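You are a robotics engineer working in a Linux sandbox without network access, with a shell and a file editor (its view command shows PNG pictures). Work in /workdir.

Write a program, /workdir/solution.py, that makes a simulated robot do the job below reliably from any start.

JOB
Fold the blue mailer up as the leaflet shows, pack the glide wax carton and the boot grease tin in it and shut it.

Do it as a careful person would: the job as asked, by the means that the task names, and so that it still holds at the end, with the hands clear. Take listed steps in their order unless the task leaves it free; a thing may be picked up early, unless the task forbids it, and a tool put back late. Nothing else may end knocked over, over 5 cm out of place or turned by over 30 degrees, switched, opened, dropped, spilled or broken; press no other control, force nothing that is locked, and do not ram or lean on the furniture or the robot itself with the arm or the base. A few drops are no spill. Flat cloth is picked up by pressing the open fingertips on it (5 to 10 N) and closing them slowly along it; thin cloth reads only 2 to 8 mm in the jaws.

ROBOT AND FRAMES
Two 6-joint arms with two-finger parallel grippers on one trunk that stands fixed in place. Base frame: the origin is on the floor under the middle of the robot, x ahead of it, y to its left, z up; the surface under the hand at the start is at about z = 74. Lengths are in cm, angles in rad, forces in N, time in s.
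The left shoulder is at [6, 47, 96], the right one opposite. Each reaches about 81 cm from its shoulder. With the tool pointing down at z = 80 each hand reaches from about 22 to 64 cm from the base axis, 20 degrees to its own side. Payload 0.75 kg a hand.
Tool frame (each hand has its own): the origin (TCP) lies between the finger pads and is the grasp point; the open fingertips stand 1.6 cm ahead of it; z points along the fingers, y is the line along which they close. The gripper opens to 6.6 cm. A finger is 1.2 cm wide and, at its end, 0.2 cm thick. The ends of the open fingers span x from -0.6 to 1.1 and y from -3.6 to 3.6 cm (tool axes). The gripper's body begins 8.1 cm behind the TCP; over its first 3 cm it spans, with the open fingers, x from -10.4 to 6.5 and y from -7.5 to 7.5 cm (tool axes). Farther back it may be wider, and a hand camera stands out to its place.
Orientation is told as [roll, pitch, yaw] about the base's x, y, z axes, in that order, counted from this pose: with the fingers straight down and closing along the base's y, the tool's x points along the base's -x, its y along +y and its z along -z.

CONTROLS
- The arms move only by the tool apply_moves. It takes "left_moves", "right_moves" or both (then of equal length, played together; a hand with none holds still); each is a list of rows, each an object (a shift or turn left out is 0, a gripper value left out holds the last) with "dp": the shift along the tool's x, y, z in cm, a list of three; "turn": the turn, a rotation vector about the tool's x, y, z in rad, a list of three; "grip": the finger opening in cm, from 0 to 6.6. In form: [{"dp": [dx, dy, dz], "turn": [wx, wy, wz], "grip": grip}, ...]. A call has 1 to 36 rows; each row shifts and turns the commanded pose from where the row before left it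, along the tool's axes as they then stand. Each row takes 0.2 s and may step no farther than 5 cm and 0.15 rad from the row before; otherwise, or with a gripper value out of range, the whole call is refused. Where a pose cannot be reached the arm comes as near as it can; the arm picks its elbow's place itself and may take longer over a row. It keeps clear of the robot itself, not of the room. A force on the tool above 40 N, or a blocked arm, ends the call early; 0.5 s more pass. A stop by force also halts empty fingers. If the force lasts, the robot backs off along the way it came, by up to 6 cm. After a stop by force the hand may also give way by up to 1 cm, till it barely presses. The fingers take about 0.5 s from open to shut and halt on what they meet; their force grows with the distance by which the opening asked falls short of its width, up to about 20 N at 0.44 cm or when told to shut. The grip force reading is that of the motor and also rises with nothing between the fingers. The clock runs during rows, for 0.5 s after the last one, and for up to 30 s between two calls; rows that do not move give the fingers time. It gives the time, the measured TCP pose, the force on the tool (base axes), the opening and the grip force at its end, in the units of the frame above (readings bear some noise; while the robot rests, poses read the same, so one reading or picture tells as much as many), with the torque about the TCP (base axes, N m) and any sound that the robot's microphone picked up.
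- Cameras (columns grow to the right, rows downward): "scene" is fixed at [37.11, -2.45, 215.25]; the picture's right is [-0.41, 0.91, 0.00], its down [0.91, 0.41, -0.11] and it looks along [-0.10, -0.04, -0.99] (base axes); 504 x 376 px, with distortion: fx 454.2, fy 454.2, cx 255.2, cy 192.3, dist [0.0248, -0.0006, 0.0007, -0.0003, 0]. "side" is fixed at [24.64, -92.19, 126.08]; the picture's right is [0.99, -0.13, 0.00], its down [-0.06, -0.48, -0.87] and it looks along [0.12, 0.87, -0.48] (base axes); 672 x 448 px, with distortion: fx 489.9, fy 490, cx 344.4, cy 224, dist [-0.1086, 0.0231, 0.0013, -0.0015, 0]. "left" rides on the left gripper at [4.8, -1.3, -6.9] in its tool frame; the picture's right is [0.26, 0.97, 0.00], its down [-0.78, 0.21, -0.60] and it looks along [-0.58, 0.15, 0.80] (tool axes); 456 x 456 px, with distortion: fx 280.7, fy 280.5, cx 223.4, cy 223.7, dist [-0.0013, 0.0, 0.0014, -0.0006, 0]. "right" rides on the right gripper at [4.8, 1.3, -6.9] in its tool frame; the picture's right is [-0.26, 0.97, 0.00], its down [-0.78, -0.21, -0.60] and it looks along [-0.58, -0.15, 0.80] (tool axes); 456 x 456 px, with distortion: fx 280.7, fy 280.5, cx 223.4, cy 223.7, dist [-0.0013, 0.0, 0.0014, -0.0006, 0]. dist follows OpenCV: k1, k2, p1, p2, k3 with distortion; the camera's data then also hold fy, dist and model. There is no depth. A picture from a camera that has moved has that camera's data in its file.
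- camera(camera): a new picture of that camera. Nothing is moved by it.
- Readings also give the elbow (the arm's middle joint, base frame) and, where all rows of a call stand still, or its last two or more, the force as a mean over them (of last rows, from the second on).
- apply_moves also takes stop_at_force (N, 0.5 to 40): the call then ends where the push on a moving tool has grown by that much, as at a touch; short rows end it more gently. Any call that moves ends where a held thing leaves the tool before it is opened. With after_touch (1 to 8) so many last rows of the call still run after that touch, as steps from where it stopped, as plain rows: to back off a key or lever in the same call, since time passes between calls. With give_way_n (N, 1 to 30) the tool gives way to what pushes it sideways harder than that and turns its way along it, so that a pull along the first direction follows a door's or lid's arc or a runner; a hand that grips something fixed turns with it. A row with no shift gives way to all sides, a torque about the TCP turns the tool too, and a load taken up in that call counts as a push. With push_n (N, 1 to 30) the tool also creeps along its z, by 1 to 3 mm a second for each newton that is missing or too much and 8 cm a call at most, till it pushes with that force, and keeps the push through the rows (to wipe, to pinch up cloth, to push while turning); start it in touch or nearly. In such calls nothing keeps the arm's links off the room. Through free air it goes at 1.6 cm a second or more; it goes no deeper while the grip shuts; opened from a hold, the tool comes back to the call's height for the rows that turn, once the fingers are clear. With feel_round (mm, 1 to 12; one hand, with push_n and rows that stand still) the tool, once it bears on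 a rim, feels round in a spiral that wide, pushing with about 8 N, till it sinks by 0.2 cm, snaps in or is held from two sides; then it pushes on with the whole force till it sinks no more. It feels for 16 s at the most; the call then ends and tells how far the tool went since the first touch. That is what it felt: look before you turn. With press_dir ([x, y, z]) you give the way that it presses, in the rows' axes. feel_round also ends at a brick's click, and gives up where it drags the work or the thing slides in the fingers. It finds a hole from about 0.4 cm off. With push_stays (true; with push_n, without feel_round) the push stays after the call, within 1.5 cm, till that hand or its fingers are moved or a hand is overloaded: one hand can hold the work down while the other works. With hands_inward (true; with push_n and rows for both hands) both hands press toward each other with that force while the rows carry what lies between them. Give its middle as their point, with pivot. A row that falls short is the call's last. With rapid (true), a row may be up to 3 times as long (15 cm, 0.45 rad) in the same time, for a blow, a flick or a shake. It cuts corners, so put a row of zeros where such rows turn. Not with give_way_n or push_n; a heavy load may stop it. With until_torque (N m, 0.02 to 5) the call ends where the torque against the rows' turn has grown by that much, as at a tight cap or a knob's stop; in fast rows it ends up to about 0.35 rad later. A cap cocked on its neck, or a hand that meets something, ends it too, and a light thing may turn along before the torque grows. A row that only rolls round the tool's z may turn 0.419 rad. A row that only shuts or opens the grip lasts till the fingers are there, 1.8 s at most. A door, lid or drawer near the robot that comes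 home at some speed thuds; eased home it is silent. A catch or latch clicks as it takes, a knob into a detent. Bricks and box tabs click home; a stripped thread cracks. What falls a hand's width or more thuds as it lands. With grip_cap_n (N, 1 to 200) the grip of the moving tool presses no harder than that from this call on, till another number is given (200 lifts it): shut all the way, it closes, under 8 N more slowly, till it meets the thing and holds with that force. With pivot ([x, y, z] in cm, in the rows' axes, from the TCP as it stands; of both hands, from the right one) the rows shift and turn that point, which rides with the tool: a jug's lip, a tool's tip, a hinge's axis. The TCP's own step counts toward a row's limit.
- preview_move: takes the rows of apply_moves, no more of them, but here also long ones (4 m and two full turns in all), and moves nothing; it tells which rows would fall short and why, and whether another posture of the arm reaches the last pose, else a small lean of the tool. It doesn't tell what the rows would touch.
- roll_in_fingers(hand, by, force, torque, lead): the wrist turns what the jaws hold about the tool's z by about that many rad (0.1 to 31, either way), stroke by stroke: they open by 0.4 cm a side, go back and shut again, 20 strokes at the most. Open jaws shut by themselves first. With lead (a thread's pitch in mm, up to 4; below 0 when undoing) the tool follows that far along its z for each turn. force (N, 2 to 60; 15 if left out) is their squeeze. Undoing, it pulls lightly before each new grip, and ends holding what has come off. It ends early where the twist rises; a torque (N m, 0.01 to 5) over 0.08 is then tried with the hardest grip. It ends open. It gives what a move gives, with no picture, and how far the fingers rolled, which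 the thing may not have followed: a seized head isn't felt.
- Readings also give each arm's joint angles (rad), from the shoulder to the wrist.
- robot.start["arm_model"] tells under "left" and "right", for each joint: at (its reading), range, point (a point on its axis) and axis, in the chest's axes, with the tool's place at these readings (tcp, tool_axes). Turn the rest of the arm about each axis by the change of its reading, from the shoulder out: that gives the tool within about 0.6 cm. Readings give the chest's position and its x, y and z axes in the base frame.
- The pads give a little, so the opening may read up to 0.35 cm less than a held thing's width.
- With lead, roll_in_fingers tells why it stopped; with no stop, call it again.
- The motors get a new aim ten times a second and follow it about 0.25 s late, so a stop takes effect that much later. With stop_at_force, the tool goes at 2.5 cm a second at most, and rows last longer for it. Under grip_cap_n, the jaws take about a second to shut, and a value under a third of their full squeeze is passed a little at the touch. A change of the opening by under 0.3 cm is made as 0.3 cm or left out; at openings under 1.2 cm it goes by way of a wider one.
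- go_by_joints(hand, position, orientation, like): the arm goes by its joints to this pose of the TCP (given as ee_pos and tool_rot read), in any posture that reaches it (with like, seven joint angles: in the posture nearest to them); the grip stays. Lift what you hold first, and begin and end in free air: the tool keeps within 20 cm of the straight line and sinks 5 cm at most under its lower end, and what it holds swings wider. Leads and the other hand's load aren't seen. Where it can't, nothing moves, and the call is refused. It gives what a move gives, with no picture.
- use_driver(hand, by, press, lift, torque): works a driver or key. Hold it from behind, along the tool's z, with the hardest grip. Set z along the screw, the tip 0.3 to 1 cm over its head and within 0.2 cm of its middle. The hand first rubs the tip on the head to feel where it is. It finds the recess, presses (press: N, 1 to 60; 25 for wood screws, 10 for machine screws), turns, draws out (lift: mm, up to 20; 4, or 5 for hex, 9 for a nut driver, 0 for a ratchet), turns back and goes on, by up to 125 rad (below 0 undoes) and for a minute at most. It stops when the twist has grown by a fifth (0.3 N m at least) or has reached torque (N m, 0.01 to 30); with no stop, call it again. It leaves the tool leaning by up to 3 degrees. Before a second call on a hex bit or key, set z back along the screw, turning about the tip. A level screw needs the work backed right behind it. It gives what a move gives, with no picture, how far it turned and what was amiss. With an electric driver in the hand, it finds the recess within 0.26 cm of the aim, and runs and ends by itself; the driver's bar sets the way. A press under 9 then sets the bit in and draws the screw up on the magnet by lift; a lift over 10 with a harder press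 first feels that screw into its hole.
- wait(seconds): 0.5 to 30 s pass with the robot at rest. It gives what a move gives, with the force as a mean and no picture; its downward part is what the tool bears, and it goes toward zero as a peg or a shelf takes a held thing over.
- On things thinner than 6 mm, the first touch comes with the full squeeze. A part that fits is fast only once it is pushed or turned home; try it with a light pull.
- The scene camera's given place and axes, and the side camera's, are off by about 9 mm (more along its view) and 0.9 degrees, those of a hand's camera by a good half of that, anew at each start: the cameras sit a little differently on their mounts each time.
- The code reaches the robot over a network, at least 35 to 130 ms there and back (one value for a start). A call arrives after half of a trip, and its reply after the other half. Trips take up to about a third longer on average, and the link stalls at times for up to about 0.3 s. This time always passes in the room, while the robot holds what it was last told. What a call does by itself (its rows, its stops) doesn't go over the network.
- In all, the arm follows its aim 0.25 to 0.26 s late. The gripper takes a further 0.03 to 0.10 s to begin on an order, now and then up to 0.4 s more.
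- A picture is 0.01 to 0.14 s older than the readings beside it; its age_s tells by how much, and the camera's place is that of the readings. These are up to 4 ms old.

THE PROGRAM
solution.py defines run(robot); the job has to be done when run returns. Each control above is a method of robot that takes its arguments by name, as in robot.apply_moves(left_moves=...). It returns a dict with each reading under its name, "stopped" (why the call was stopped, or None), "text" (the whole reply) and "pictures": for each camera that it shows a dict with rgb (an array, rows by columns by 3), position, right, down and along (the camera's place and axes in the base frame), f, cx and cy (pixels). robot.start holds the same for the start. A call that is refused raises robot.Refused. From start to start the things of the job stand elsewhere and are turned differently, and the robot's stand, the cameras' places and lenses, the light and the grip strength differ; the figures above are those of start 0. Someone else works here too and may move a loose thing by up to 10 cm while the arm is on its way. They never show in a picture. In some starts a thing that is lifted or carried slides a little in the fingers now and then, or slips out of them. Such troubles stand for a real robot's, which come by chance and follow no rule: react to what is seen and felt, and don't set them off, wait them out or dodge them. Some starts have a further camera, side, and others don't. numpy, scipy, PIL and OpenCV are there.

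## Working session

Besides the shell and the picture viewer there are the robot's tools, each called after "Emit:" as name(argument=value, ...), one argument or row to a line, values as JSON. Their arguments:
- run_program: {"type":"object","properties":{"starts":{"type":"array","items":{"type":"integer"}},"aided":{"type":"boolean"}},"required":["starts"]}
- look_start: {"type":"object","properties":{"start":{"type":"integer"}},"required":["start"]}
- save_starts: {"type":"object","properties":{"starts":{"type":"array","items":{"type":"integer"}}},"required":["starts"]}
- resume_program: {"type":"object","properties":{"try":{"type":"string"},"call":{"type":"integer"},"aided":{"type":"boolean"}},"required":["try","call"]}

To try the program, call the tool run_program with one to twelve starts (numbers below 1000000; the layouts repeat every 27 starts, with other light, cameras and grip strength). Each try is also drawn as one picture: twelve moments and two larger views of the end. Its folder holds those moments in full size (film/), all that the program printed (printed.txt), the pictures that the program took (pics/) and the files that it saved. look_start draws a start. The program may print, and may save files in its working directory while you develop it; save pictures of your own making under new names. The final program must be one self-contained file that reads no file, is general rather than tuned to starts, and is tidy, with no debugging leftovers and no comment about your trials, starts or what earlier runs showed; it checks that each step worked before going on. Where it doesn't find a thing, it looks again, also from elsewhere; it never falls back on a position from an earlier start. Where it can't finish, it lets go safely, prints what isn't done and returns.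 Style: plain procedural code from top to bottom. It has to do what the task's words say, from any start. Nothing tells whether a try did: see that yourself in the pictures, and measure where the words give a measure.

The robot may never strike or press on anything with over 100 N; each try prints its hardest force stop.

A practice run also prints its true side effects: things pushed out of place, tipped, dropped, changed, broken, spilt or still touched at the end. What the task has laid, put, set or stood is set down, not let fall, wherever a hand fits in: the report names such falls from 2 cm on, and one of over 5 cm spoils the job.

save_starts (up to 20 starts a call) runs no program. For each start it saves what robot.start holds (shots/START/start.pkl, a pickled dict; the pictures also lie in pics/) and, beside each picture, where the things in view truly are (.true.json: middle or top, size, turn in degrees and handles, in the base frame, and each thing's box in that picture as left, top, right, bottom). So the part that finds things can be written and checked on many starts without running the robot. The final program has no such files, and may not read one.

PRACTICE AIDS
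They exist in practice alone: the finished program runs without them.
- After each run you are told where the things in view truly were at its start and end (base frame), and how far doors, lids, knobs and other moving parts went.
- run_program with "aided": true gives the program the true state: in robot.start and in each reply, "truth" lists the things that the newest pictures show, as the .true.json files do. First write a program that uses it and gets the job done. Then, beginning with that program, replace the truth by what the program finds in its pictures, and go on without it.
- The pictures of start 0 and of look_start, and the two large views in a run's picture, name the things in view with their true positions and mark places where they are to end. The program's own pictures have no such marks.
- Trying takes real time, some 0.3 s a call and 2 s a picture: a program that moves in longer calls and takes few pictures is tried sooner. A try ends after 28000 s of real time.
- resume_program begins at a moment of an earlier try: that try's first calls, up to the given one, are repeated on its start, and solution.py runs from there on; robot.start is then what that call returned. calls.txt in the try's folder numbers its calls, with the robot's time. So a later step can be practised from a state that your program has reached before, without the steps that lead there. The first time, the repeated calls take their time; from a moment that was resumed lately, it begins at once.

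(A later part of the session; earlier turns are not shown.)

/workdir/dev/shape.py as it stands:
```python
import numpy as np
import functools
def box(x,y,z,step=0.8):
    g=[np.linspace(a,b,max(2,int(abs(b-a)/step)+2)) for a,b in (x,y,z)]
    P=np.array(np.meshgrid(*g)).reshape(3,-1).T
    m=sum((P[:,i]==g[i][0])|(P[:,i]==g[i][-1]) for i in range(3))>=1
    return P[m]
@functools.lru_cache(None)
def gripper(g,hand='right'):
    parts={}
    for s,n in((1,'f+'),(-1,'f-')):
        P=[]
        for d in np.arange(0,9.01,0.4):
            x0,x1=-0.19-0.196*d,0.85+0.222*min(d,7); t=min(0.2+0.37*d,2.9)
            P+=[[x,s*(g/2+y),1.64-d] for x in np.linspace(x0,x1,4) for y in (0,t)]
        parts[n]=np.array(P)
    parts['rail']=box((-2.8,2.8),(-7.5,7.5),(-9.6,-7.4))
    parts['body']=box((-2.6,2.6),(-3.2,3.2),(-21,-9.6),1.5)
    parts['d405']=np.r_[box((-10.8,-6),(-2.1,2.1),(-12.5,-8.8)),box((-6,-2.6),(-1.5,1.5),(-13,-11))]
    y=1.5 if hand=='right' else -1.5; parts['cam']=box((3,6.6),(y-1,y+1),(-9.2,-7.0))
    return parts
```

```bash
cd /workdir; cat src/g_lid.py src/h_run.py dev/dev.py dev/aided.py; cat mk.sh dev/lg.sh dev/sides.py dev/ob.py
```

```text
# ---------------------------------------------------------------- the lid

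def hold_lid(h):
    take(h, lambda: stance(h, spot('lid', 16.4, SIDE[h] * 6.8, CARD / 2), 75, 0, 90, 3.5), 'lid', 10)


def on_flap(h, angle, grip=0):
    return stance(h, spot('flap', 26.9, SIDE[h] * 5.2, CARD / 2, flap=angle), 82, angle, -90, grip)


def bend_flap(h):
    """Bend the flap only so far that it keeps the spring with which it holds the lid shut."""
    take(h, lambda: on_flap(h, S['angles']['flap'], 4), 'flap', 7)
    go(h, *[on_flap(h, a) for a in sweep(S['angles']['flap'] + 5, 112)], step=0.5); sh('112', h)
    go(h, *[on_flap(h, a) for a in sweep(105, 58)], step=0.8); assume(T=58)
    let_go(h, 2.5, 6)
    observe(h, dict(flap=56))


def on_wing(h, angle, off=0.0):
    """The hand's front finger on the back of the lid's wing, the other one clear behind the lid."""
    name = h + ' wing'
    tip = spot(name, 17.9, SIDE[h] * 12.4, -off - np.interp(angle, [0, 60], [0.6, 0]), **{name: angle})
    lid = spot('lid', 20, 0, 0)[0]
    return stance(h, tip, 75, 0, 90, np.clip(lid + np.interp(angle, [130, 170], [0.9, 0.1]) - tip[0], 1.5, OPEN), -1)


def squeeze_wing(h):
    """Fold the wing flat on the lid and hold it there."""
    for _ in range(3):
        first = S['angles'][h + ' wing']
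        come(h, on_wing(h, first, 1.3), back=8)
        settle(h, 0.2)
        go(h, *[on_wing(h, a) for a in sweep(first, 168, 5)], step=0.5); assume(**{h[0] + 'lw': 172})
        if 0.45 < set_grip(h, 0) < 1.3:
            return
        ease_off_wing(h)
        observe(h)
    raise Trouble('the %s wing does not fold' % h)


def ease_off_wing(h):
    go(h, *[on_wing(h, a) for a in sweep(165, 95, 5)], step=0.6); assume(**{h[0] + 'lw': 103})
    leave(h, 8)


def on_corner(h, lid, grip=0, flap=112):
    """The fingers astride the corner between the lid and its folded flap."""
    tips = spot('lid', 19.5, SIDE[h] * 2, 0, lid=lid), spot('flap', 26.3, SIDE[h] * 2, 0, lid=lid, flap=flap)
    return stance(h, np.mean(tips, 0), np.interp(lid, [0, 45], [30, 5]), lid - 90 + flap / 2, 90, grip)


def shut_lid(h):
    first, flap = S['angles']['lid'], S['angles']['flap']

    def on_flap_back(a, off=0.0):
        return stance(h, spot('flap', 26.3, SIDE[h] * 2, -off, flap=a), 30, first - 34, 90, np.interp(a, [60, 110], [5.4, 4.4]), -1)
    travel(h, moved(on_flap_back(flap, 3), [0, SIDE[h] * 16, 0]))
    go(h, on_flap_back(flap, 3), on_flap_back(flap, 1), step=1.2)
    settle(h, 0.2)
    go(h, *[on_flap_back(a) for a in sweep(flap, 108, 5)], step=0.4); sh('flap', h)
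    set_grip(h, 0, 12); sh('corner', h)
    for lo, hi in ((first, 50), (55, 70)):
        go(h, *[pressed(h, on_corner(h, a), 5) for a in sweep(lo, hi, 4)], step=0.6); sh('lid%d' % hi, h)
    assume(L=70)

    def on_lid(a, tilt, grip):
        return stance(h, spot('lid', 19.7, SIDE[h] * 2, 0, lid=a), 5, tilt, 90, grip, 1)
    width = S['now'][h + '_opening']
    go(h, pressed(h, on_lid(72, 36, width + 0.5), 5), pressed(h, on_lid(75, 20, 4.6), 5), step=0.4, grip_cap_n=200); sh('rolled', h)
    go(h, *[pressed(h, on_lid(a, 1.3 * (90 - a), 4.6), 5) for a in sweep(77, 90, 4)], step=0.3); sh('90', h)
    go(h, pressed(h, on_lid(90, 0, 4.6), 12), step=0.3); sh('press', h)
    pause(30)
    leave(h)


# ---------------------------------------------------------------- the job

def get_ready():
    for h in HANDS:
        stand_by(h, 90)
    find_blank()
    survey()


def clear_table():
    for h in HANDS:
        set_aside(h)
    observe('right')
    line_up()


def raise_walls():
    raise_first_ear('right'); save('ear')
    raise_back_wall('right')
    rock_blank('right')
    raise_front_wall('left')


def fold_ears():
    fold_ear('right', 'front ear', lambda top: bend_front_ear('right', 0, top))
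    fix_front_wall('right')
    let_go('left')
    observe('left')
    fold_ear('left', 'back ear', lambda top: bend_back_ear('left', top)); save('lbe')
    stand_back_wall('left')
    let_go('right')


def lock_sides():
    lock_side('right'); save('right')
    let_go('left')
    slide_to('right', [35, 0, 0.1], 13)
    observe('left')
    fold_ear('left', 'front ear', lambda top: bend_front_ear('left', 180, top))
    lock_side('left')
    let_go('right', 2.5, 8)
    stand_by('right', 90)
    slide_to('left', [33, 0, 0.06])
    let_go('left', 2.5, 8)
    observe('left', dict(front=89.5, back=90))


def pack_things():
    for h in HANDS:
        pack(h)
        observe(h)


def fold_lid():
    hold_lid('right')
    slide_to('right', [32.5, 0, 0.08])
    observe('left')
    bend_flap('left')
    squeeze_wing('left')
    pause(5)
    let_go('right', 3.5, 10)
    observe('right')
    squeeze_wing('right')
    pause(12)
    for h in HANDS:
        ease_off_wing(h)
        stand_by(h, 90)
    observe('left', {'left wing': 103, 'right wing': 103})


def shut_mailer():
    shut_lid('left')
    observe('left', dict(lid=91, flap=88))


STEPS = [get_ready, clear_table, raise_walls, fold_ears, lock_sides, pack_things, fold_lid, shut_mailer]
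# ------------------------------------------------ development only
import sys, pickle, os
sys.path.insert(0, '/workdir/dev')
from rec import Rec
def log(*a):
    with open('log.txt', 'a') as f: print(S['robot'].n, ' '.join(map(str, a)).replace(', ', ',').replace('.0,', ',').replace('.0]', ']'), file=f)
def rr(a, n=2): return np.round(a, n).tolist()
SHORT = {'front wall': 'F', 'back wall': 'B', 'lid': 'L', 'tuck flap': 'T', 'blue mailer': 'M'}
TR = {}; QUIET = set()
def truth():
    r = getattr(S['robot'], 'last', None) if 'last' in S['robot'].__dict__ else S['robot'].start
    for t in r.get('truth') or []:
        n = t['name'].replace('blue mailer ', '')
        TR[SHORT.get(n) or ''.join(w[0] for w in n.split())] = dict(t, n=S['robot'].n)
    return TR
def angles():
    T = truth(); m = T['M']
    return 'M%s,%d%s ' % (m['centre'][:2], m['yaw'] + 90, ',t%d' % m['tilt'] if m['tilt'] else '') + ' '.join('%s=%d%s' % (n, round(t['now']), '' if t['n'] == S['robot'].n else '?') for n, t in sorted(T.items()) if abs(t.get('now', 0)) > 0.9 and n not in QUIET)
def true_place():
    T = truth(); m = T['M']; a = np.radians(m['yaw'] + 90)
    if 'low' in T and 'row' in T and T['low']['n'] == T['row']['n'] == m['n']:
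        d = np.array(T['low']['pivot']) - T['row']['pivot']; a = 0.6 * (np.arctan2(d[1], d[0]) - np.pi / 2) + 0.4 * a
    return np.array([m['centre'][0], m['centre'][1], a])
def save(tag):
    pickle.dump(({k: v for k, v in S.items() if k not in ('robot', 'now')}, ARM), open('state_%s.pkl' % tag, 'wb')); log('SAVED', tag, 't', round(S['now']['t']))
def restore(robot, run, tag):
    import glob
    s, a = pickle.load(open(glob.glob('/workdir/runs/%s*' % run)[0] + '/state_%s.pkl' % tag, 'rb'))
    S.update(s); ARM.update(a); S.update(robot=robot, now=robot.start)
def B(p):
    x, y, a = S['place']
    return turn([0, 0, -a]) @ (np.array(p) - [x, y, TABLE])
def tip(h, s=0):
    return np.array([0.3, s * S['now'][h + '_opening'] / 2, 1.64])
def snap(*names):
    names = names or ('side', 'right', 'scene')
    for n in names or ('side',):
        S['robot'].camera(camera=n)
def retruth():
    S['place'] = true_place() + S['gauge']
def sh(tag, h, s=0):
    p, R = pose(h); g, G = goal_pose(h); pt = tip(h, s)
    log(tag, rr(B(p + R @ pt)), 'e', rr(p + R @ pt - g - G @ pt, 1), 'F', rr(S['now'][h + '_ft_force'], 0), S['now'][h + '_opening'], angles(), S['now']['stopped'] or '')
NAMES = {'R': 'rock', 'F': 'front', 'B': 'back', 'L': 'lid', 'T': 'flap'}
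for h_ in HANDS: NAMES.update({h_[0] + k: h_ + ' ' + n for k, n in dict(fe='front ear', be='back ear', lw='wing', ow='outer', wt='top', iw='inner').items()})
def begin(robot, run, tag):
    robot = Rec(robot); restore(robot, run, tag); snap('scene'); truth()
    return robot
FAKE = bool(os.environ.get('FAKE'))
def assume(**k):
    if FAKE: S['angles'].update({NAMES[n]: v for n, v in k.items()})
from shape import gripper
from scipy.spatial import cKDTree
def _poly_dist(P, poly):
    a = np.array(poly, float); d = np.roll(a, -1, 0) - a
    rel = P[:, None, :2] - a; t = np.clip((rel * d).sum(-1) / (d * d).sum(-1), 0, 1)
    e = np.linalg.norm(rel - t[..., None] * d, axis=-1).min(1)
    cr = d[:, 0] * rel[..., 1] - d[:, 1] * rel[..., 0]; ins = (cr <= 1e-9).all(1) | (cr >= -1e-9).all(1)
    z = P[:, 2] - 0.15; r = (np.hypot(np.where(ins, 0, e), z) - 0.15).min()
    if ins.any() and z[ins].max() > 0 > z[ins].min(): r = min(r, -min(z[ins].max(), -z[ins].min(), e[ins].max()) - 0.15)
    return r
def _cloud(h, q, g):
    p, R = true_chain(h, q)[:2]
    p = p + EZ * max(0, 74.15 - min((p + R @ [0.3, k * g / 2, 1.64])[2] for k in (-1, 1)))
    return {k: P @ R.T + p for k, P in gripper(round(float(g), 1), h).items()}
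def gaps(qs, fingers=False):
    out = {}; poses = panel_poses(S.get('angles', {})); cl = {h: _cloud(h, *qs[h]) for h in HANDS}
    for h in HANDS:
        for k, P in cl[h].items():
            if k[0] == 'f' and not fingers: continue
            Q = (P - to_world([0, 0, 0])) @ blank_axes()
            for n, (A, t) in poses.items():
                if n != 'base' or S['angles'].get('rock'): out[h[0] + k + '/' + n] = _poly_dist((Q - t) @ A, PANELS[n][3])
            out[h[0] + k + '/table'] = Q[:, 2].min()
            out[h[0] + k + '/plate'] = np.linalg.norm(np.maximum(0, np.c_[P[:, 0] - 16.5, 4.3 - Q[:, 2], Q[:, 2] - 9.3]), axis=1).min() - 1
    lab = {h: [k for k, P in cl[h].items() for _ in P] for h in HANDS}
    d, j = cKDTree(np.vstack(list(cl['left'].values()))).query(np.vstack(list(cl['right'].values()))); i = d.argmin()
    out['h:' + lab['left'][j[i]] + '/' + lab['right'][i]] = d[i] - 0.3
    return out
_play = play
def play(paths, rest=0, **options):
    if 'angles' in S and FAKE:
        n = max(len(p) for p in paths.values()); worst = {}
        for i in sorted(set(range(0, n, 3)) | {n - 1}):
            qs = {h: paths[h][min(i, len(paths[h]) - 1)] if h in paths else (joints(h), ARM[h]['grip']) for h in HANDS}
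            for k, v in gaps(qs).items():
                if (k[0] == 'h' or any(k[0] == h[0] for h in paths)) and v < worst.get(k, 0.7): worst[k] = v
        if worst: log('  near', ' '.join('%s=%.1f' % kv for kv in sorted(worst.items(), key=lambda kv: kv[1])[:3]))
        low = min(q[4] for p in paths.values() for q, g in p)
        if low < 0.25: log('  wrist', rr(low))
    ok = _play(paths, rest, **options)
    extra = [l[-90:] for l in S['now']['text'].split('\n') if 'reach' in l or 'sound' in l or 'heard' in l or 'click' in l]
    if not ok or extra: log('  STOP' if not ok else '  note', S['now']['stopped'], extra)
    return ok
def mm(tag, h):
    R = blank_axes().T @ pose(h)[1]; sh(tag + ' t%.0f' % np.degrees(np.arctan2(R[0, 2], -R[2, 2])), h)

def fresh():
    take_reply(S['robot'].wait(seconds=0.5)); return truth()
def dump(kind, **k):
    if FAKE: return
    for v in k.get('views', []): v['rgb'] = v['rgb'].astype(np.uint8)
    with open('obs.pkl', 'ab') as f:
        pickle.dump(dict(k, kind=kind, n=S['robot'].n, S={a: b for a, b in S.items() if a not in ('robot', 'now')}, ARM=ARM, truth=dict(TR), now={a: b for a, b in S['now'].items() if a != 'pictures'}), f)
def find_blank():
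    v = look('scene'); fresh(); S['place'] = true_place(); S['angles'] = {n: 0.0 for n in [*PANELS, 'rock', 'lift']}; dump('blank', views=[v])
_survey = survey
def survey():
    p = S['place']
    if FAKE:
        g = globals(); keep = g['sight_of'], g['fit_mount'], g['calibrate']
        g.update(sight_of=lambda *a: None, fit_mount=lambda *a: (np.zeros(6), np.eye(6)), calibrate=lambda a, b, c: (c, 0))
    _survey(); S['gauge'] = S['place'] - p; log('gauge', rr(S['gauge'], 3))
    v = look('scene'); fresh(); dump('surveyed', views=[v])
def observe(h, expected={}):
    S['angles'].update(expected)
    p, R, g = lookout(h); s = SIDE[h]
    travel(h, (p, R, g)); views = [look(h), look('scene')]
    if not FAKE:
        fresh(); dump('observe', views=views, h=h, expected=expected); before = S['place']
        retruth(); S['angles'].update({NAMES[k]: t['now'] for k, t in TR.items() if k in NAMES and t['n'] >= S['robot'].n - 1})
        if S['angles']['rock']:
            S['place'] = before; S['angles']['lift'] = 4
        log('obs', h[0], angles())
def _thing(h):
    t = TR['gwc' if h == 'left' else 'bgt']
    return np.array(t['centre'][:2]) + S['gauge'][:2], np.radians((t['yaw'] + 90) % 180 - 90) if h == 'left' else 0.4
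def find_thing(h):
    if FAKE: return THINGS[h].get('at') or _thing(h)
    travel(h, (np.array([30, SIDE[h] * 22, TABLE + 26]), DOWN @ about(EZ, -SIDE[h] * 40), OPEN))
    views = [look(h), look('scene')]; fresh(); dump('find', views=views, h=h); return _thing(h)
def see_thing(h, at, yaw):
    if FAKE: return at, yaw
    views = [look(h)]; fresh(); dump('see', views=views, h=h); return _thing(h)
_put = put_down
def put_down(h, at, yaw, z):
    if FAKE: THINGS[h]['at'] = np.array(at[:2]), yaw
    return _put(h, at, yaw, z)
if FAKE:
    holds = lambda h: True
    _sg = set_grip
    def set_grip(h, g, cap=200):
        _sg(h, g, cap); S['now'][h + '_opening'] = max(g, 0.5); S['clicks'] = 2; return max(g, 0.5)
def steps(first=0, last=99):
    for step in STEPS[first:last]:
        log('==', step.__name__); step(); save(step.__name__)
cat src/*.py dev/dev.py dev/aided.py dev/exp.py > solution.py
# lg.sh run_start from-regex to-regex keep-regex
grep -v near runs/$1/log.txt | sed -n "/$2/,/$3/p" | grep -E "${4:-.}" | sed -E 's/ [a-zA-Z]+=-?[0-2]\??( |$)/ /g; s/ [a-zA-Z]+=-?[0-2]\??( |$)/ /g; s/ [a-zA-Z]+=[0-9-]+\?//g; s/the force on the tool passed its limit//; s/\(the readings.*//' | cut -c1-${W:-150}
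import sys,re,glob
for run in sys.argv[1:]:
  for d in sorted(glob.glob('/workdir/runs/%s*'%run)):
    out=[]; side='l'
    for l in open(d+'/log.txt'):
        w=l.split()
        if len(w)<2: continue
        if w[1]=='upright': side='r' if side=='l' else 'l'; out.append('\n  '+side)
        if 'click' in l: out.append('CLICK'*l.count('click'))
        if re.match(r'upright|face|crease|close|low$|in$|cap|press\d|firm',w[1]):
            g=lambda k:(re.search(r' %s%s=(-?\d+)'%(side,k),l) or [0,'0'])[1]
            out.append('%s %s/%s'%(w[1][:7].replace('press','p'),g('wt'),g('iw')))
    print(d[14:],*out[:70])
import pickle,glob
def obs(run):
    out=[]
    with open(glob.glob('/workdir/runs/%s*'%run)[0]+'/obs.pkl','rb') as f:
        while True:
            try: out.append(pickle.load(f))
            except EOFError: return out
```

```bash
cd /workdir; ./mk.sh; tail -8 solution.py
```

```text
def steps(first=0, last=99):
    for step in STEPS[first:last]:
        log('==', step.__name__); step(); save(step.__name__)
def run(robot):
    set_up(Rec(robot)); truth()
    try:
        get_ready(); observe('right'); line_up(); raise_walls(); fold_ear('right', 'front ear', lambda top: bend_front_ear('right', 0, top)); fix_front_wall('right'); let_go('left'); observe('left')
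    except Trouble as e: log('TROUBLE', e); print('TROUBLE', e); snap('side', 'scene')
```

Emit:
run_program(
  starts=[2,15,25],
  aided=true,
)

```text
start 2: the program ran to its end; ended at 451 s after 270 calls; force stops 8, the hardest at 56 N; side effects: none; picture: runs/051_start2/film.png
truly, at the start (base frame, cm): blue mailer middle [34.1, 10.9, 74.1], turned -52.0 degrees; glide wax carton middle [34.7, 43.2, 74.9], turned 89.0 degrees; blue mailer inside top [34.4, 11.2, 74.3], turned -52.0 degrees; boot grease tin middle [52.0, -23.3, 74.9], turned -71.0 degrees; blue mailer left lid wing middle [41.3, 30.0, 74.1], turned to 0.0 degrees (shut 90.0, open 0.0); blue mailer right front ear middle [34.5, -3.5, 74.1], turned to -0.0 degrees (shut 90.0, open 0.0); blue mailer left back ear middle [33.8, 25.3, 74.1], turned to 0.0 degrees (shut 90.0, open 0.0); blue mailer lid middle [47.8, 21.8, 74.1], turned to -0.0 degrees (shut 90.0, open 0.0); blue mailer tuck flap middle [54.3, 26.9, 74.1], turned to -0.0 degrees (shut 90.0, open 0.0); blue mailer right wall top middle [44.0, -1.6, 74.1], turned to 0.0 degrees (shut 90.0, open 0.0); blue mailer right outer wall middle [41.9, 1.1, 74.1], turned to -0.0 degrees (shut 90.0, open 0.0); blue mailer right inner wall middle [46.2, -4.3, 74.1], turned to 0.0 degrees (shut 90.0, open 0.0); blue mailer back wall middle [41.0, 16.4, 74.1], turned to -0.0 degrees (shut 90.0, open 0.0); blue mailer front wall middle [27.2, 5.5, 74.1], turned to 0.0 degrees (shut 90.0, open 0.0); blue mailer left outer wall middle [26.3, 20.7, 74.1], turned to -0.0 degrees (shut 90.0, open 0.0); blue mailer left wall top middle [24.2, 23.5, 74.1], turned to 0.0 degrees (shut 90.0, open 0.0)
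truly, at the end (base frame, cm): blue mailer middle [26.2, 9.0, 74.2], turned -75.0 degrees; glide wax carton middle [34.7, 43.2, 74.9], turned 89.0 degrees; blue mailer inside top [26.5, 9.1, 74.3], turned -75.0 degrees; boot grease tin middle [52.0, -23.3, 74.9], turned -71.0 degrees; blue mailer right back ear middle [37.4, 0.1, 74.2], turned to 0.0 degrees (shut 90.0, open 0.0); blue mailer back wall middle [34.7, 11.2, 74.2], turned to -0.0 degrees (shut 90.0, open 0.0); blue mailer right outer wall middle [29.3, -3.1, 74.2], turned to 0.0 degrees (shut 90.0, open 0.0); blue mailer right lid wing middle [45.7, 3.2, 74.2], turned to 0.0 degrees (shut 90.0, open 0.0); blue mailer lid middle [43.0, 13.4, 74.2], turned to 0.0 degrees (shut 90.0, open 0.0); blue mailer right wall top middle [30.2, -6.5, 74.2], turned to -0.0 degrees (shut 90.0, open 0.0); blue mailer right inner wall middle [31.1, -9.8, 74.2], turned to 0.0 degrees (shut 90.0, open 0.0); blue mailer right front ear middle [20.7, -4.3, 74.2], turned to 0.0 degrees (shut 90.0, open 0.0); blue mailer front wall middle [17.7, 6.8, 74.1], turned to -0.0 degrees (shut 90.0, open 0.0); blue mailer left back ear middle [31.6, 22.3, 74.2], turned to 0.0 degrees (shut 90.0, open 0.0); blue mailer tuck flap middle [51.0, 15.5, 74.2], turned to 0.0 degrees (shut 90.0, open 0.0); blue mailer left lid wing middle [40.4, 23.6, 74.2], turned to 0.0 degrees (shut 90.0, open 0.0)
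truly, parts that move: blue mailer left lid wing turns from 90 (shut) to 0 (open) degrees: 0 at the start, 0 to 0 on the way, 0 at the end; blue mailer right front ear turns from 90 (shut) to 0 (open) degrees: -0 at the start, -0 to -0 on the way, 0 at the end; blue mailer left back ear turns from 90 (shut) to 0 (open) degrees: 0 at the start, 0 to 0 on the way, 0 at the end; blue mailer lid turns from 90 (shut) to 0 (open) degrees: -0 at the start, -0 to -0 on the way, 0 at the end; blue mailer tuck flap turns from 90 (shut) to 0 (open) degrees: -0 at the start, -0 to -0 on the way, 0 at the end; blue mailer right wall top turns from 90 (shut) to 0 (open) degrees: 0 at the start, -0.1 to 0 on the way, -0 at the end; blue mailer right outer wall turns from 90 (shut) to 0 (open) degrees: -0 at the start, -0 to -0 on the way, 0 at the end; blue mailer right inner wall turns from 90 (shut) to 0 (open) degrees: 0 at the start, 0 to 0.1 on the way, 0 at the end
TROUBLE the back ear does not lift

start 15: the program ran to its end; ended at 460 s after 262 calls; force stops 6, the hardest at 53 N; side effects: coach mailer front is still touched; picture: runs/051_start15/film.png
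truly, at the start (base frame, cm): blue mailer middle [23.9, -11.8, 74.1], turned -87.0 degrees; glide wax carton middle [37.9, 14.7, 74.9], turned 82.0 degrees; blue mailer inside top [24.3, -11.8, 74.3], turned -87.0 degrees; boot grease tin middle [36.0, -32.2, 74.9], turned 59.0 degrees; blue mailer left back ear middle [32.0, 0.1, 74.1], turned to 0.0 degrees (shut 90.0, open 0.0); blue mailer right lid wing middle [41.9, -21.5, 74.1], turned to 0.0 degrees (shut 90.0, open 0.0); blue mailer left lid wing middle [40.9, -0.5, 74.1], turned to 0.0 degrees (shut 90.0, open 0.0); blue mailer right back ear middle [33.1, -22.9, 74.1], turned to 0.0 degrees (shut 90.0, open 0.0); blue mailer right inner wall middle [24.8, -31.2, 74.1], turned to 0.0 degrees (shut 90.0, open 0.0); blue mailer left wall top middle [23.1, 4.1, 74.1], turned to 0.0 degrees (shut 90.0, open 0.0); blue mailer left outer wall middle [23.3, 0.6, 74.1], turned to -0.0 degrees (shut 90.0, open 0.0); blue mailer left inner wall middle [23.0, 7.5, 74.1], turned to 0.0 degrees (shut 90.0, open 0.0); blue mailer right wall top middle [24.7, -27.8, 74.1], turned to 0.0 degrees (shut 90.0, open 0.0); blue mailer right outer wall middle [24.5, -24.3, 74.1], turned to -0.0 degrees (shut 90.0, open 0.0); blue mailer back wall middle [32.7, -11.4, 74.1], turned to -0.0 degrees (shut 90.0, open 0.0); blue mailer lid middle [41.3, -11.0, 74.1], turned to -0.0 degrees (shut 90.0, open 0.0)
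truly, at the end (base frame, cm): blue mailer middle [33.3, -0.9, 76.2], turned -97.0 degrees; glide wax carton middle [38.9, 20.2, 74.9], turned 79.0 degrees; blue mailer inside top [33.7, -0.9, 76.3], turned -97.0 degrees; boot grease tin middle [36.0, -32.2, 74.9], turned 59.0 degrees; blue mailer left front ear middle [28.3, 11.3, 80.0], turned to -16.5 degrees (shut 90.0, open 0.0); blue mailer right front ear middle [28.9, -9.2, 80.3], turned to 92.4 degrees (shut 90.0, open 0.0); blue mailer front wall middle [27.5, -0.1, 80.2], turned to 76.6 degrees (shut 90.0, open 0.0); blue mailer left outer wall middle [34.9, 11.5, 76.4], turned to 3.5 degrees (shut 90.0, open 0.0); blue mailer right outer wall middle [31.7, -13.3, 76.3], turned to 0.6 degrees (shut 90.0, open 0.0); blue mailer left wall top middle [35.4, 15.0, 76.6], turned to 0.2 degrees (shut 90.0, open 0.0); blue mailer right wall top middle [31.3, -16.7, 76.3], turned to 0.2 degrees (shut 90.0, open 0.0); blue mailer left inner wall middle [35.8, 18.4, 76.8], turned to -0.0 degrees (shut 90.0, open 0.0); blue mailer left back ear middle [43.2, 9.5, 76.1], turned to 0.4 degrees (shut 90.0, open 0.0); blue mailer right inner wall middle [30.8, -20.1, 76.4], turned to 0.1 degrees (shut 90.0, open 0.0); blue mailer right back ear middle [40.0, -11.0, 78.5], turned to 85.6 degrees (shut 90.0, open 0.0); blue mailer back wall middle [41.9, -2.0, 76.1], turned to 22.9 degrees (shut 90.0, open 0.0)
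truly, parts that move: blue mailer left back ear turns from 90 (shut) to 0 (open) degrees: 0 at the start, 0 to 1.4 on the way, 0.4 at the end; blue mailer right lid wing turns from 90 (shut) to 0 (open) degrees: 0 at the start, 0 to 0 on the way, 0 at the end; blue mailer left lid wing turns from 90 (shut) to 0 (open) degrees: 0 at the start, 0 to 1.4 on the way, 1.2 at the end; blue mailer right back ear turns from 90 (shut) to 0 (open) degrees: 0 at the start, 0 to 155.9 on the way, 85.6 at the end; blue mailer right inner wall turns from 90 (shut) to 0 (open) degrees: 0 at the start, 0 to 0.1 on the way, 0.1 at the end; blue mailer left wall top turns from 90 (shut) to 0 (open) degrees: 0 at the start, -0.1 to 0.2 on the way, 0.2 at the end; blue mailer left outer wall turns from 90 (shut) to 0 (open) degrees: -0 at the start, -0 to 7.1 on the way, 3.5 at the end; blue mailer left inner wall turns from 90 (shut) to 0 (open) degrees: 0 at the start, 0 to 0.1 on the way, -0 at the end
TROUBLE the right hand cannot reach [26.1 -5.6 78.2]

start 25: the program ran to its end; ended at 443 s after 248 calls; force stops 0; side effects: coach mailer front is still touched; picture: runs/051_start25/film.png
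truly, at the start (base frame, cm): blue mailer middle [22.3, -3.2, 74.1], turned -86.0 degrees; glide wax carton middle [33.2, 25.3, 74.9], turned 154.0 degrees; blue mailer inside top [22.7, -3.2, 74.3], turned -86.0 degrees; boot grease tin middle [31.9, -40.8, 74.9], turned 40.0 degrees; blue mailer left back ear middle [30.1, 8.9, 74.1], turned to 0.0 degrees (shut 90.0, open 0.0); blue mailer left lid wing middle [39.0, 8.5, 74.1], turned to 0.0 degrees (shut 90.0, open 0.0); blue mailer back wall middle [31.1, -2.6, 74.1], turned to -0.0 degrees (shut 90.0, open 0.0); blue mailer lid middle [39.7, -2.0, 74.1], turned to -0.0 degrees (shut 90.0, open 0.0); blue mailer left outer wall middle [21.4, 9.3, 74.1], turned to -0.0 degrees (shut 90.0, open 0.0); blue mailer right back ear middle [31.7, -14.1, 74.1], turned to 0.0 degrees (shut 90.0, open 0.0); blue mailer left wall top middle [21.2, 12.7, 74.1], turned to 0.0 degrees (shut 90.0, open 0.0); blue mailer right inner wall middle [23.6, -22.6, 74.1], turned to 0.0 degrees (shut 90.0, open 0.0); blue mailer right wall top middle [23.4, -19.2, 74.1], turned to 0.0 degrees (shut 90.0, open 0.0); blue mailer left inner wall middle [20.9, 16.2, 74.1], turned to 0.0 degrees (shut 90.0, open 0.0); blue mailer tuck flap middle [47.9, -1.4, 74.1], turned to -0.0 degrees (shut 90.0, open 0.0); blue mailer right lid wing middle [40.4, -12.5, 74.1], turned to 0.0 degrees (shut 90.0, open 0.0)
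truly, at the end (base frame, cm): blue mailer middle [33.0, 0.8, 74.2], turned -97.0 degrees; glide wax carton middle [33.4, 26.4, 74.9], turned 167.0 degrees; blue mailer inside top [33.4, 0.8, 74.3], turned -97.0 degrees; boot grease tin middle [31.9, -40.8, 74.9], turned 40.0 degrees; blue mailer right front ear middle [28.5, -7.8, 77.3], turned to 87.4 degrees (shut 90.0, open 0.0); blue mailer front wall middle [27.2, 1.6, 77.3], turned to 86.4 degrees (shut 90.0, open 0.0); blue mailer right outer wall middle [31.4, -11.6, 74.2], turned to 0.7 degrees (shut 90.0, open 0.0); blue mailer right wall top middle [31.0, -15.0, 74.2], turned to -0.0 degrees (shut 90.0, open 0.0); blue mailer right back ear middle [39.1, -9.2, 77.7], turned to 85.5 degrees (shut 90.0, open 0.0); blue mailer right inner wall middle [30.6, -18.4, 74.3], turned to 0.0 degrees (shut 90.0, open 0.0); blue mailer back wall middle [41.4, -0.2, 75.5], turned to 25.8 degrees (shut 90.0, open 0.0); blue mailer left front ear middle [28.6, 13.0, 77.2], turned to -1.3 degrees (shut 90.0, open 0.0); blue mailer left outer wall middle [34.6, 13.2, 74.2], turned to 0.0 degrees (shut 90.0, open 0.0); blue mailer left inner wall middle [35.5, 20.1, 74.2], turned to 0.1 degrees (shut 90.0, open 0.0); blue mailer left wall top middle [35.0, 16.7, 74.2], turned to 0.2 degrees (shut 90.0, open 0.0); blue mailer left back ear middle [42.7, 11.2, 75.5], turned to 1.3 degrees (shut 90.0, open 0.0)
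truly, parts that move: blue mailer left back ear turns from 90 (shut) to 0 (open) degrees: 0 at the start, 0 to 1.4 on the way, 1.3 at the end; blue mailer left lid wing turns from 90 (shut) to 0 (open) degrees: 0 at the start, 0 to 1.4 on the way, 1.4 at the end; blue mailer back wall turns from 90 (shut) to 0 (open) degrees: -0 at the start, -0 to 62 on the way, 25.8 at the end; blue mailer lid turns from 90 (shut) to 0 (open) degrees: -0 at the start, -0 to 3.4 on the way, 0.1 at the end; blue mailer left outer wall turns from 90 (shut) to 0 (open) degrees: -0 at the start, -0 to 0.8 on the way, 0 at the end; blue mailer right back ear turns from 90 (shut) to 0 (open) degrees: 0 at the start, 0 to 150.2 on the way, 85.5 at the end; blue mailer left wall top turns from 90 (shut) to 0 (open) degrees: 0 at the start, -0.1 to 0.2 on the way, 0.2 at the end; blue mailer right inner wall turns from 90 (shut) to 0 (open) degrees: 0 at the start, 0 to 0.1 on the way, 0 at the end
```

```bash
cd /workdir; for s in 2 15 25; do echo == $s; W=190 dev/lg.sh 051_start$s gauge XXXX | head -${N:-42}; done
```

```text
== 2
== 15
== 25bash: dev/lg.sh: Permission denied
bash: dev/lg.sh: Permission denied
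bash: dev/lg.sh: Permission denied
```

```bash
cd /workdir; chmod +x dev/lg.sh; for s in 2 15 25; do echo == $s; W=190 dev/lg.sh 051_start$s gauge XXXX | head -${N:-40}; done
```

```text
== 2
52 gauge [-0.536,-0.068,0.009]
58 obs r M[34.1,10.9],38 
74   STOP stopped in row 3 (left hand):  at 42 N 
74 dragged [14.13,-6.96,0.54] e [0,0,0] F [4,2,1] 0.0 M[34.6,10.5],39  stopped in row 3 (left hand):  at 42 N 
74 dragged [5.2,23.15,0.42] e [-0,0,-0] F [7,-8,-1] 0.0 M[34.6,10.5],39  stopped in row 3 (left hand):  at 42 N 
75 lag [13.7,-7.69,0.42] e [2.2,1.7,-0.1] F [12,7,9] 0.0 M[35,9.7],38  
75 lag [5.86,20.6,0.35] e [0.4,0.1,-0.1] F [-9,9,12] 0.03 M[35,9.7],38  
76 lag [11.33,-9.15,0.43] e [2.6,2.4,-0.1] F [11,8,14] 0.0 M[34.3,8.4],34  
76 lag [5.32,18.23,0.45] e [0.8,0.2,0] F [-5,7,4] 0.0 M[34.3,8.4],34  
85 obs r M[34,8.1],33 
96   STOP stopped in row 3 (left hand):  at 56 N 
96 dragged [9.66,-11,0.44] e [0,-0,0] F [3,1,2] 0.0 M[34.2,7.8],33  stopped in row 3 (left hand):  at 56 N 
96 dragged [2,28.27,0.39] e [0,-0,0] F [6,-8,-2] 0.0 M[34.2,7.8],33  stopped in row 3 (left hand):  at 56 N 
97 lag [9.14,-11.66,0.46] e [2.1,1.8,0] F [10,7,11] 0.0 M[34.4,7.3],32  
97 lag [4.26,25.44,0.38] e [0.2,0.1,-0] F [-12,14,21] 0.07 M[34.4,7.3],32  
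98 lag [6.44,-13.34,0.42] e [2.2,2.2,-0] F [9,9,12] 0.0 M[33.7,5.7],28  
98 lag [4.64,22.86,0.45] e [0.3,0.1,0.1] F [-5,5,4] 0.0 M[33.7,5.7],28  
107 obs r M[33.6,5.5],27 
119   STOP stopped in row 2 (left hand):  at 46 N 
119 dragged [10.62,-12.7,0.46] e [-0,0,-0] F [-4,-3,0] 0.0 M[33.7,5.6],27  stopped in row 2 (left hand):  at 46 N 
119 dragged [3.84,26.02,0.41] e [-0,0,-0] F [7,-6,-1] 0.0 M[33.7,5.6],27  stopped in row 2 (left hand):  at 46 N 
120 lag [10.05,-13.37,0.42] e [2,1.7,-0] F [10,7,11] 0.0 M[33.8,5],26  
120 lag [5.12,23.36,0.4] e [0.3,0.1,-0] F [-7,7,9] 0.03 M[33.8,5],26  
121 lag [7.31,-14.99,0.4] e [2.1,2.2,-0.1] F [10,7,13] 0.0 M[32.8,3.5],23  
121 lag [4.51,21.15,0.37] e [0.8,0.3,-0] F [-4,8,9] 0.03 M[32.8,3.5],23  
130 obs r M[32.6,3.2],22 
143   STOP stopped in row 3 (left hand):  at 45 N 
143 dragged [7.83,-15.4,0.49] e [-0,-0,-0] F [-2,-1,1] 0.0 M[32.8,3],22  stopped in row 3 (left hand):  at 45 N 
143 dragged [3.79,23.16,0.38] e [0,-0,0] F [6,-8,-4] 0.0 M[32.8,3],22  stopped in row 3 (left hand):  at 45 N 
144 lag [7.3,-16.04,0.46] e [2.1,1.8,-0] F [10,7,10] 0.0 M[33.1,2.2],21  
144 lag [4.55,20.59,0.37] e [0.4,0.1,-0] F [-7,8,13] 0.03 M[33.1,2.2],21  
145 lag [4.59,-17.29,0.41] e [2.1,2.6,-0.1] F [10,10,13] 0.0 M[32.1,1.3],18  
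145 lag [4.36,19.79,0.36] e [0.9,-0.5,-0] F [-0,1,9] 0.0 M[32.1,1.3],18  
154 obs r M[31.9,0.8],17 
165 obs r M[32,0.7],17 
171   STOP stopped in row 18 (right hand):  at 40 N 
171 ease [7.12,-15.52,0.17] e [0,0,0] F [4,4,3] 6.61 M[31.9,0.8],17  stopped in row 18 (right hand):  at 40 N 
172 up [7.61,-14.45,3.74] e [0.4,0.3,0.7] F [1,2,-7] 6.58 M[32,0.7],17  
180 obs r M[32,0.7],17 
189 ease [6.71,-10.29,0.73] e [-3.2,3.7,0.5] F [10,10,-6] 6.58 M[29.2,4.1],17  
== 15
51 gauge [-0.005,0.166,0.006]
57 obs r M[23.9,-11.8],3 
73   STOP stopped in row 14 (right hand):  at 53 N 
73 dragged [-0.75,-25.8,0.04] e [-0,-0,-0] F [2,2,-0] 0.0 M[24.7,-10.5],3  stopped in row 14 (right hand):  at 53 N 
73 dragged [0.83,12.16,0.48] e [-0,0,0] F [-4,7,2] 0.0 M[24.7,-10.5],3  stopped in row 14 (right hand):  at 53 N 
74   STOP stopped in row 5 (right hand):  at 40 N 
74 lag [-0.05,-25.34,-0.01] e [0,0,-0] F [2,0,6] 0.22 M[24.7,-10.5],3  stopped in row 5 (right hand):  at 40 N 
74 lag [1.81,11.91,0.53] e [0,0,0] F [3,-3,-3] 0.0 M[24.7,-10.5],3  stopped in row 5 (right hand):  at 40 N 
75   STOP stopped in row 5 (right hand):  at 42 N 
75 lag [1.34,-24.59,0.1] e [0,0,-0] F [3,2,1] 0.0 M[24.7,-10.5],3  stopped in row 5 (right hand):  at 42 N 
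75 lag [2.6,11.98,0.68] e [-0,0,0] F [-2,3,-0] 0.0 M[24.7,-10.5],3  stopped in row 5 (right hand):  at 42 N 
84 obs r M[24.7,-10.5],3 
99   STOP stopped in row 19 (right hand):  at 48 N 
99 dragged [2.06,-22.54,0.01] e [0,-0,0] F [5,3,0] 0.0 M[26.8,-7],4  stopped in row 19 (right hand):  at 48 N 
99 dragged [2.87,15.48,0.43] e [0,-0,0] F [-4,7,3] 0.0 M[26.8,-7],4  stopped in row 19 (right hand):  at 48 N 
100   STOP stopped in row 5 (right hand):  at 40 N 
100 lag [3.07,-21.91,0.03] e [-0,-0,-0] F [3,-0,7] 0.24 M[26.8,-7],4  stopped in row 5 (right hand):  at 40 N 
100 lag [3.46,15.31,0.54] e [-0,-0,-0] F [-2,3,-2] 0.0 M[26.8,-7],4  stopped in row 5 (right hand):  at 40 N 
101   STOP stopped in row 6 (right hand):  at 40 N 
101 lag [4.23,-20.98,0.06] e [-0,0,-0] F [2,2,0] 0.0 M[26.8,-7],4  stopped in row 6 (right hand):  at 40 N 
101 lag [3.9,15.55,0.47] e [0,-0,-0] F [-3,5,0] 0.0 M[26.8,-7],4  stopped in row 6 (right hand):  at 40 N 
110 obs r M[26.8,-7],4 
125 dragged [4.42,-20.48,-0.01] e [0.4,0.1,0.4] F [-7,-5,3] 0.0 M[27.9,-5.3],6  
125 dragged [0.1,17.34,0.41] e [0.6,-3.1,1] F [2,-11,14] 0.0 M[27.9,-5.3],6  
126 lag [4.34,-20.4,-0.03] e [0.7,0.2,0.4] F [2,-2,8] 0.0 M[27.7,-3.1],5  
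126 lag [0.55,19.83,0.43] e [1.3,-3.1,1] F [4,-11,15] 0.0 M[27.7,-3.1],5  
127 lag [4.36,-20.39,-0.06] e [1,0.4,0.4] F [1,-3,16] 0.0 M[27.6,-2.5],6  
127 lag [0.38,20.54,0.38] e [1.6,-2.9,1] F [7,-10,12] 0.0 M[27.6,-2.5],6  
136 obs r M[27.3,-2.1],5 
145 obs r M[27.7,-3.1],5 
152 ease [8.15,-14.14,-0.05] e [-0.5,0.6,-0.1] F [-1,-16,10] 6.6 M[27.7,-3.1],5  
153 up [8,-13.24,2.92] e [0.1,-0.2,-0] F [4,-12,0] 6.6 M[27.6,-3],5 rbe=34 
161 obs r M[27.6,-2.9],5 rbe=16
169 under [8.83,-12.75,0.32] e [0.3,0.1,-0.1] F [-6,-5,6] 3.0 M[27.6,-2.9],5 rbe=16 
170 top [8.74,-5.48,1.88] e [0.2,-0.1,-0.3] F [-6,-6,5] 3.0 M[27.6,-2.9],5 rbe=155 
178 obs r M[27.6,-2.9],5 rbe=83
180 SAVED ear t 307
185   STOP None ["e arm can: row 1 (row 1: the arm would meet the robot's body; short by 0.3 cm and 0.0 rad)"]
189 obs r M[27.5,-3.1],5 rbe=83
195 wall t52 [5.78,-9.13,3.58] e [0,-0.1,-0] F [1,4,2] 0.19 M[27.4,-3.1],4 B=59 rbe=89 
== 25
51 gauge [0.439,0.361,0.013]
57 obs r M[22.3,-3.2],4 
73 dragged [4.46,-19.55,0.27] e [0.3,1,0.9] F [-11,-5,12] 0.0 M[25.2,-3.8],16  
73 dragged [4.37,19.76,0.1] e [0.5,-0.7,1] F [-6,6,3] 0.0 M[25.2,-3.8],16  
74 lag [4.54,-19.69,0.24] e [0.7,2.1,0.8] F [1,6,14] 0.0 M[25.2,-3.9],16  
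74 lag [4.29,19.84,-0.01] e [0.9,-1.4,0.9] F [-1,2,19] 0.0 M[25.2,-3.9],16  
75 lag [4.4,-20.48,0.28] e [1,2.3,0.9] F [5,9,12] 0.0 M[25.3,-4.6],16  
75 lag [4.31,19.87,0.03] e [1.3,-2,0.9] F [5,-8,8] 0.0 M[25.3,-4.6],16  
84 obs r M[25.5,-5.1],16 
97 dragged [0.31,-22.22,0.24] e [0.6,-1.6,0] F [-9,-11,16] 0.0 M[27.7,-4],12  
97 dragged [3.06,20.26,0.27] e [-0.9,-0.4,0.1] F [-10,5,16] 0.0 M[27.7,-4],12  
98 lag [0.26,-21.11,0.27] e [1,-2.5,0] F [-8,-16,17] 0.0 M[28.2,-3.4],10  
98 lag [4.58,20.64,0.26] e [-0.6,-0.2,0.1] F [-9,5,15] 0.0 M[28.2,-3.4],10  
99 lag [-0.58,-19.07,0.33] e [0.3,-1.3,0.1] F [-4,-3,3] 0.0 M[28.2,-3.3],10  
99 lag [4.57,20.69,0.25] e [0,0.1,0.1] F [6,-6,2] 0.0 M[28.2,-3.3],10  
108 obs r M[28.2,-3.3],10 
120 obs r M[28.2,-3.3],10 
130 ease [8.94,-14.07,0.21] e [0.2,0.8,0.4] F [12,-1,-7] 6.59 M[28.2,-3.2],10 rbe=3 
131 up [8.81,-12.42,3.87] e [0.3,1,1.1] F [5,-6,-2] 6.59 M[28.1,-3.2],10 rbe=48 
139 obs r M[28.1,-3.2],10 rbe=25
145 under [8.78,-12.44,0.95] e [0.2,0.3,0.2] F [-6,-3,4] 2.96 M[28.1,-3.2],10 rbe=25 
146 top [8.78,-5.28,2.44] e [0.2,0.1,0.2] F [-6,-7,4] 2.96 M[28.1,-3.2],10 rbe=149 
154 obs r M[28.1,-3.2],10 rbe=90
156 SAVED ear t 273
169 obs r M[28.2,-3.4],10 rbe=90
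175 wall t51 [5.64,-9.15,3.47] e [-0.1,-0.2,-0.2] F [1,3,1] 0.2 M[28,-3.4],9 B=62 rbe=89 
177 down t20 [7.51,-8.95,2.9] e [-0.1,0,-0.1] F [-7,-9,-0] 0.2 M[28,-3.3],9 B=30 rbe=90 
184 obs l M[28.1,-3.3],10 B=28 rbe=90
193 rocked t-15 [9.49,-8.87,5.12] e [0.2,0.1,0.2] F [-11,-9,2] 0.2 M[29.5,-0.1],-1,t38 B=28 rbe=86 
197 obs l M[29.5,-0.1],-1,t38 B=28 rbe=87
202 pinched t35 [-6.4,5.79,13.32] e [0.3,0.2,0] F [-1,1,3] 0.35 M[29.4,-0.1],0,t37 B=27 F=10 L=3 rbe=85 
207 down t1 [-5.45,5.38,4.95] e [0.4,-0.6,1.3] F [-5,11,18] 0.27 M[29,0.1],-1 B=28 F=87 rbe=86 
208 over t-47 [-1.98,5.55,3.35] e [1,-0.5,1.1] F [-3,3,12] 0.23 M[28.8,0.3],-1 B=27 F=137 rbe=86 
209 over t-48 [-2.18,6.02,1.59] e [-0.5,-0.4,1.2] F [-11,10,19] 1.6 M[29.2,0.3],-1 B=27 F=140 lfe=-6 rbe=86 rfe=-6 
212 over t-48 [-2.7,6.02,2.24] e [0.2,-0.1,0] F [-1,1,-3] 0.2 M[29.5,0.1],-1,t1 B=26 F=135 rbe=86 
213 back t3 [-5.62,5.84,4.13] e [0.3,0.2,0.1] F [4,-10,-6] 0.2 M[28.7,0.1],1,t5 B=26 F=82 rbe=86 
215 slid t3 [-5.86,6.47,3.48] e [0.2,0.1,0.1] F [1,-1,4] 0.2 M[33.1,0.5],-7,t2 B=26 F=84 rbe=86 
219 obs r M[33.1,0.6],-7,t2 B=26 F=85 rbe=86 
225 ear [-2.43,-5.77,3.79] e [0.5,0.1,0.2] F [-5,-9,2] 0.0 M[33.6,1.1],-6,t1 B=26 F=86 rbe=86 rfe=147 
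233 obs r M[33.1,0.9],-7 B=26 F=87 rbe=86 rfe=87
```

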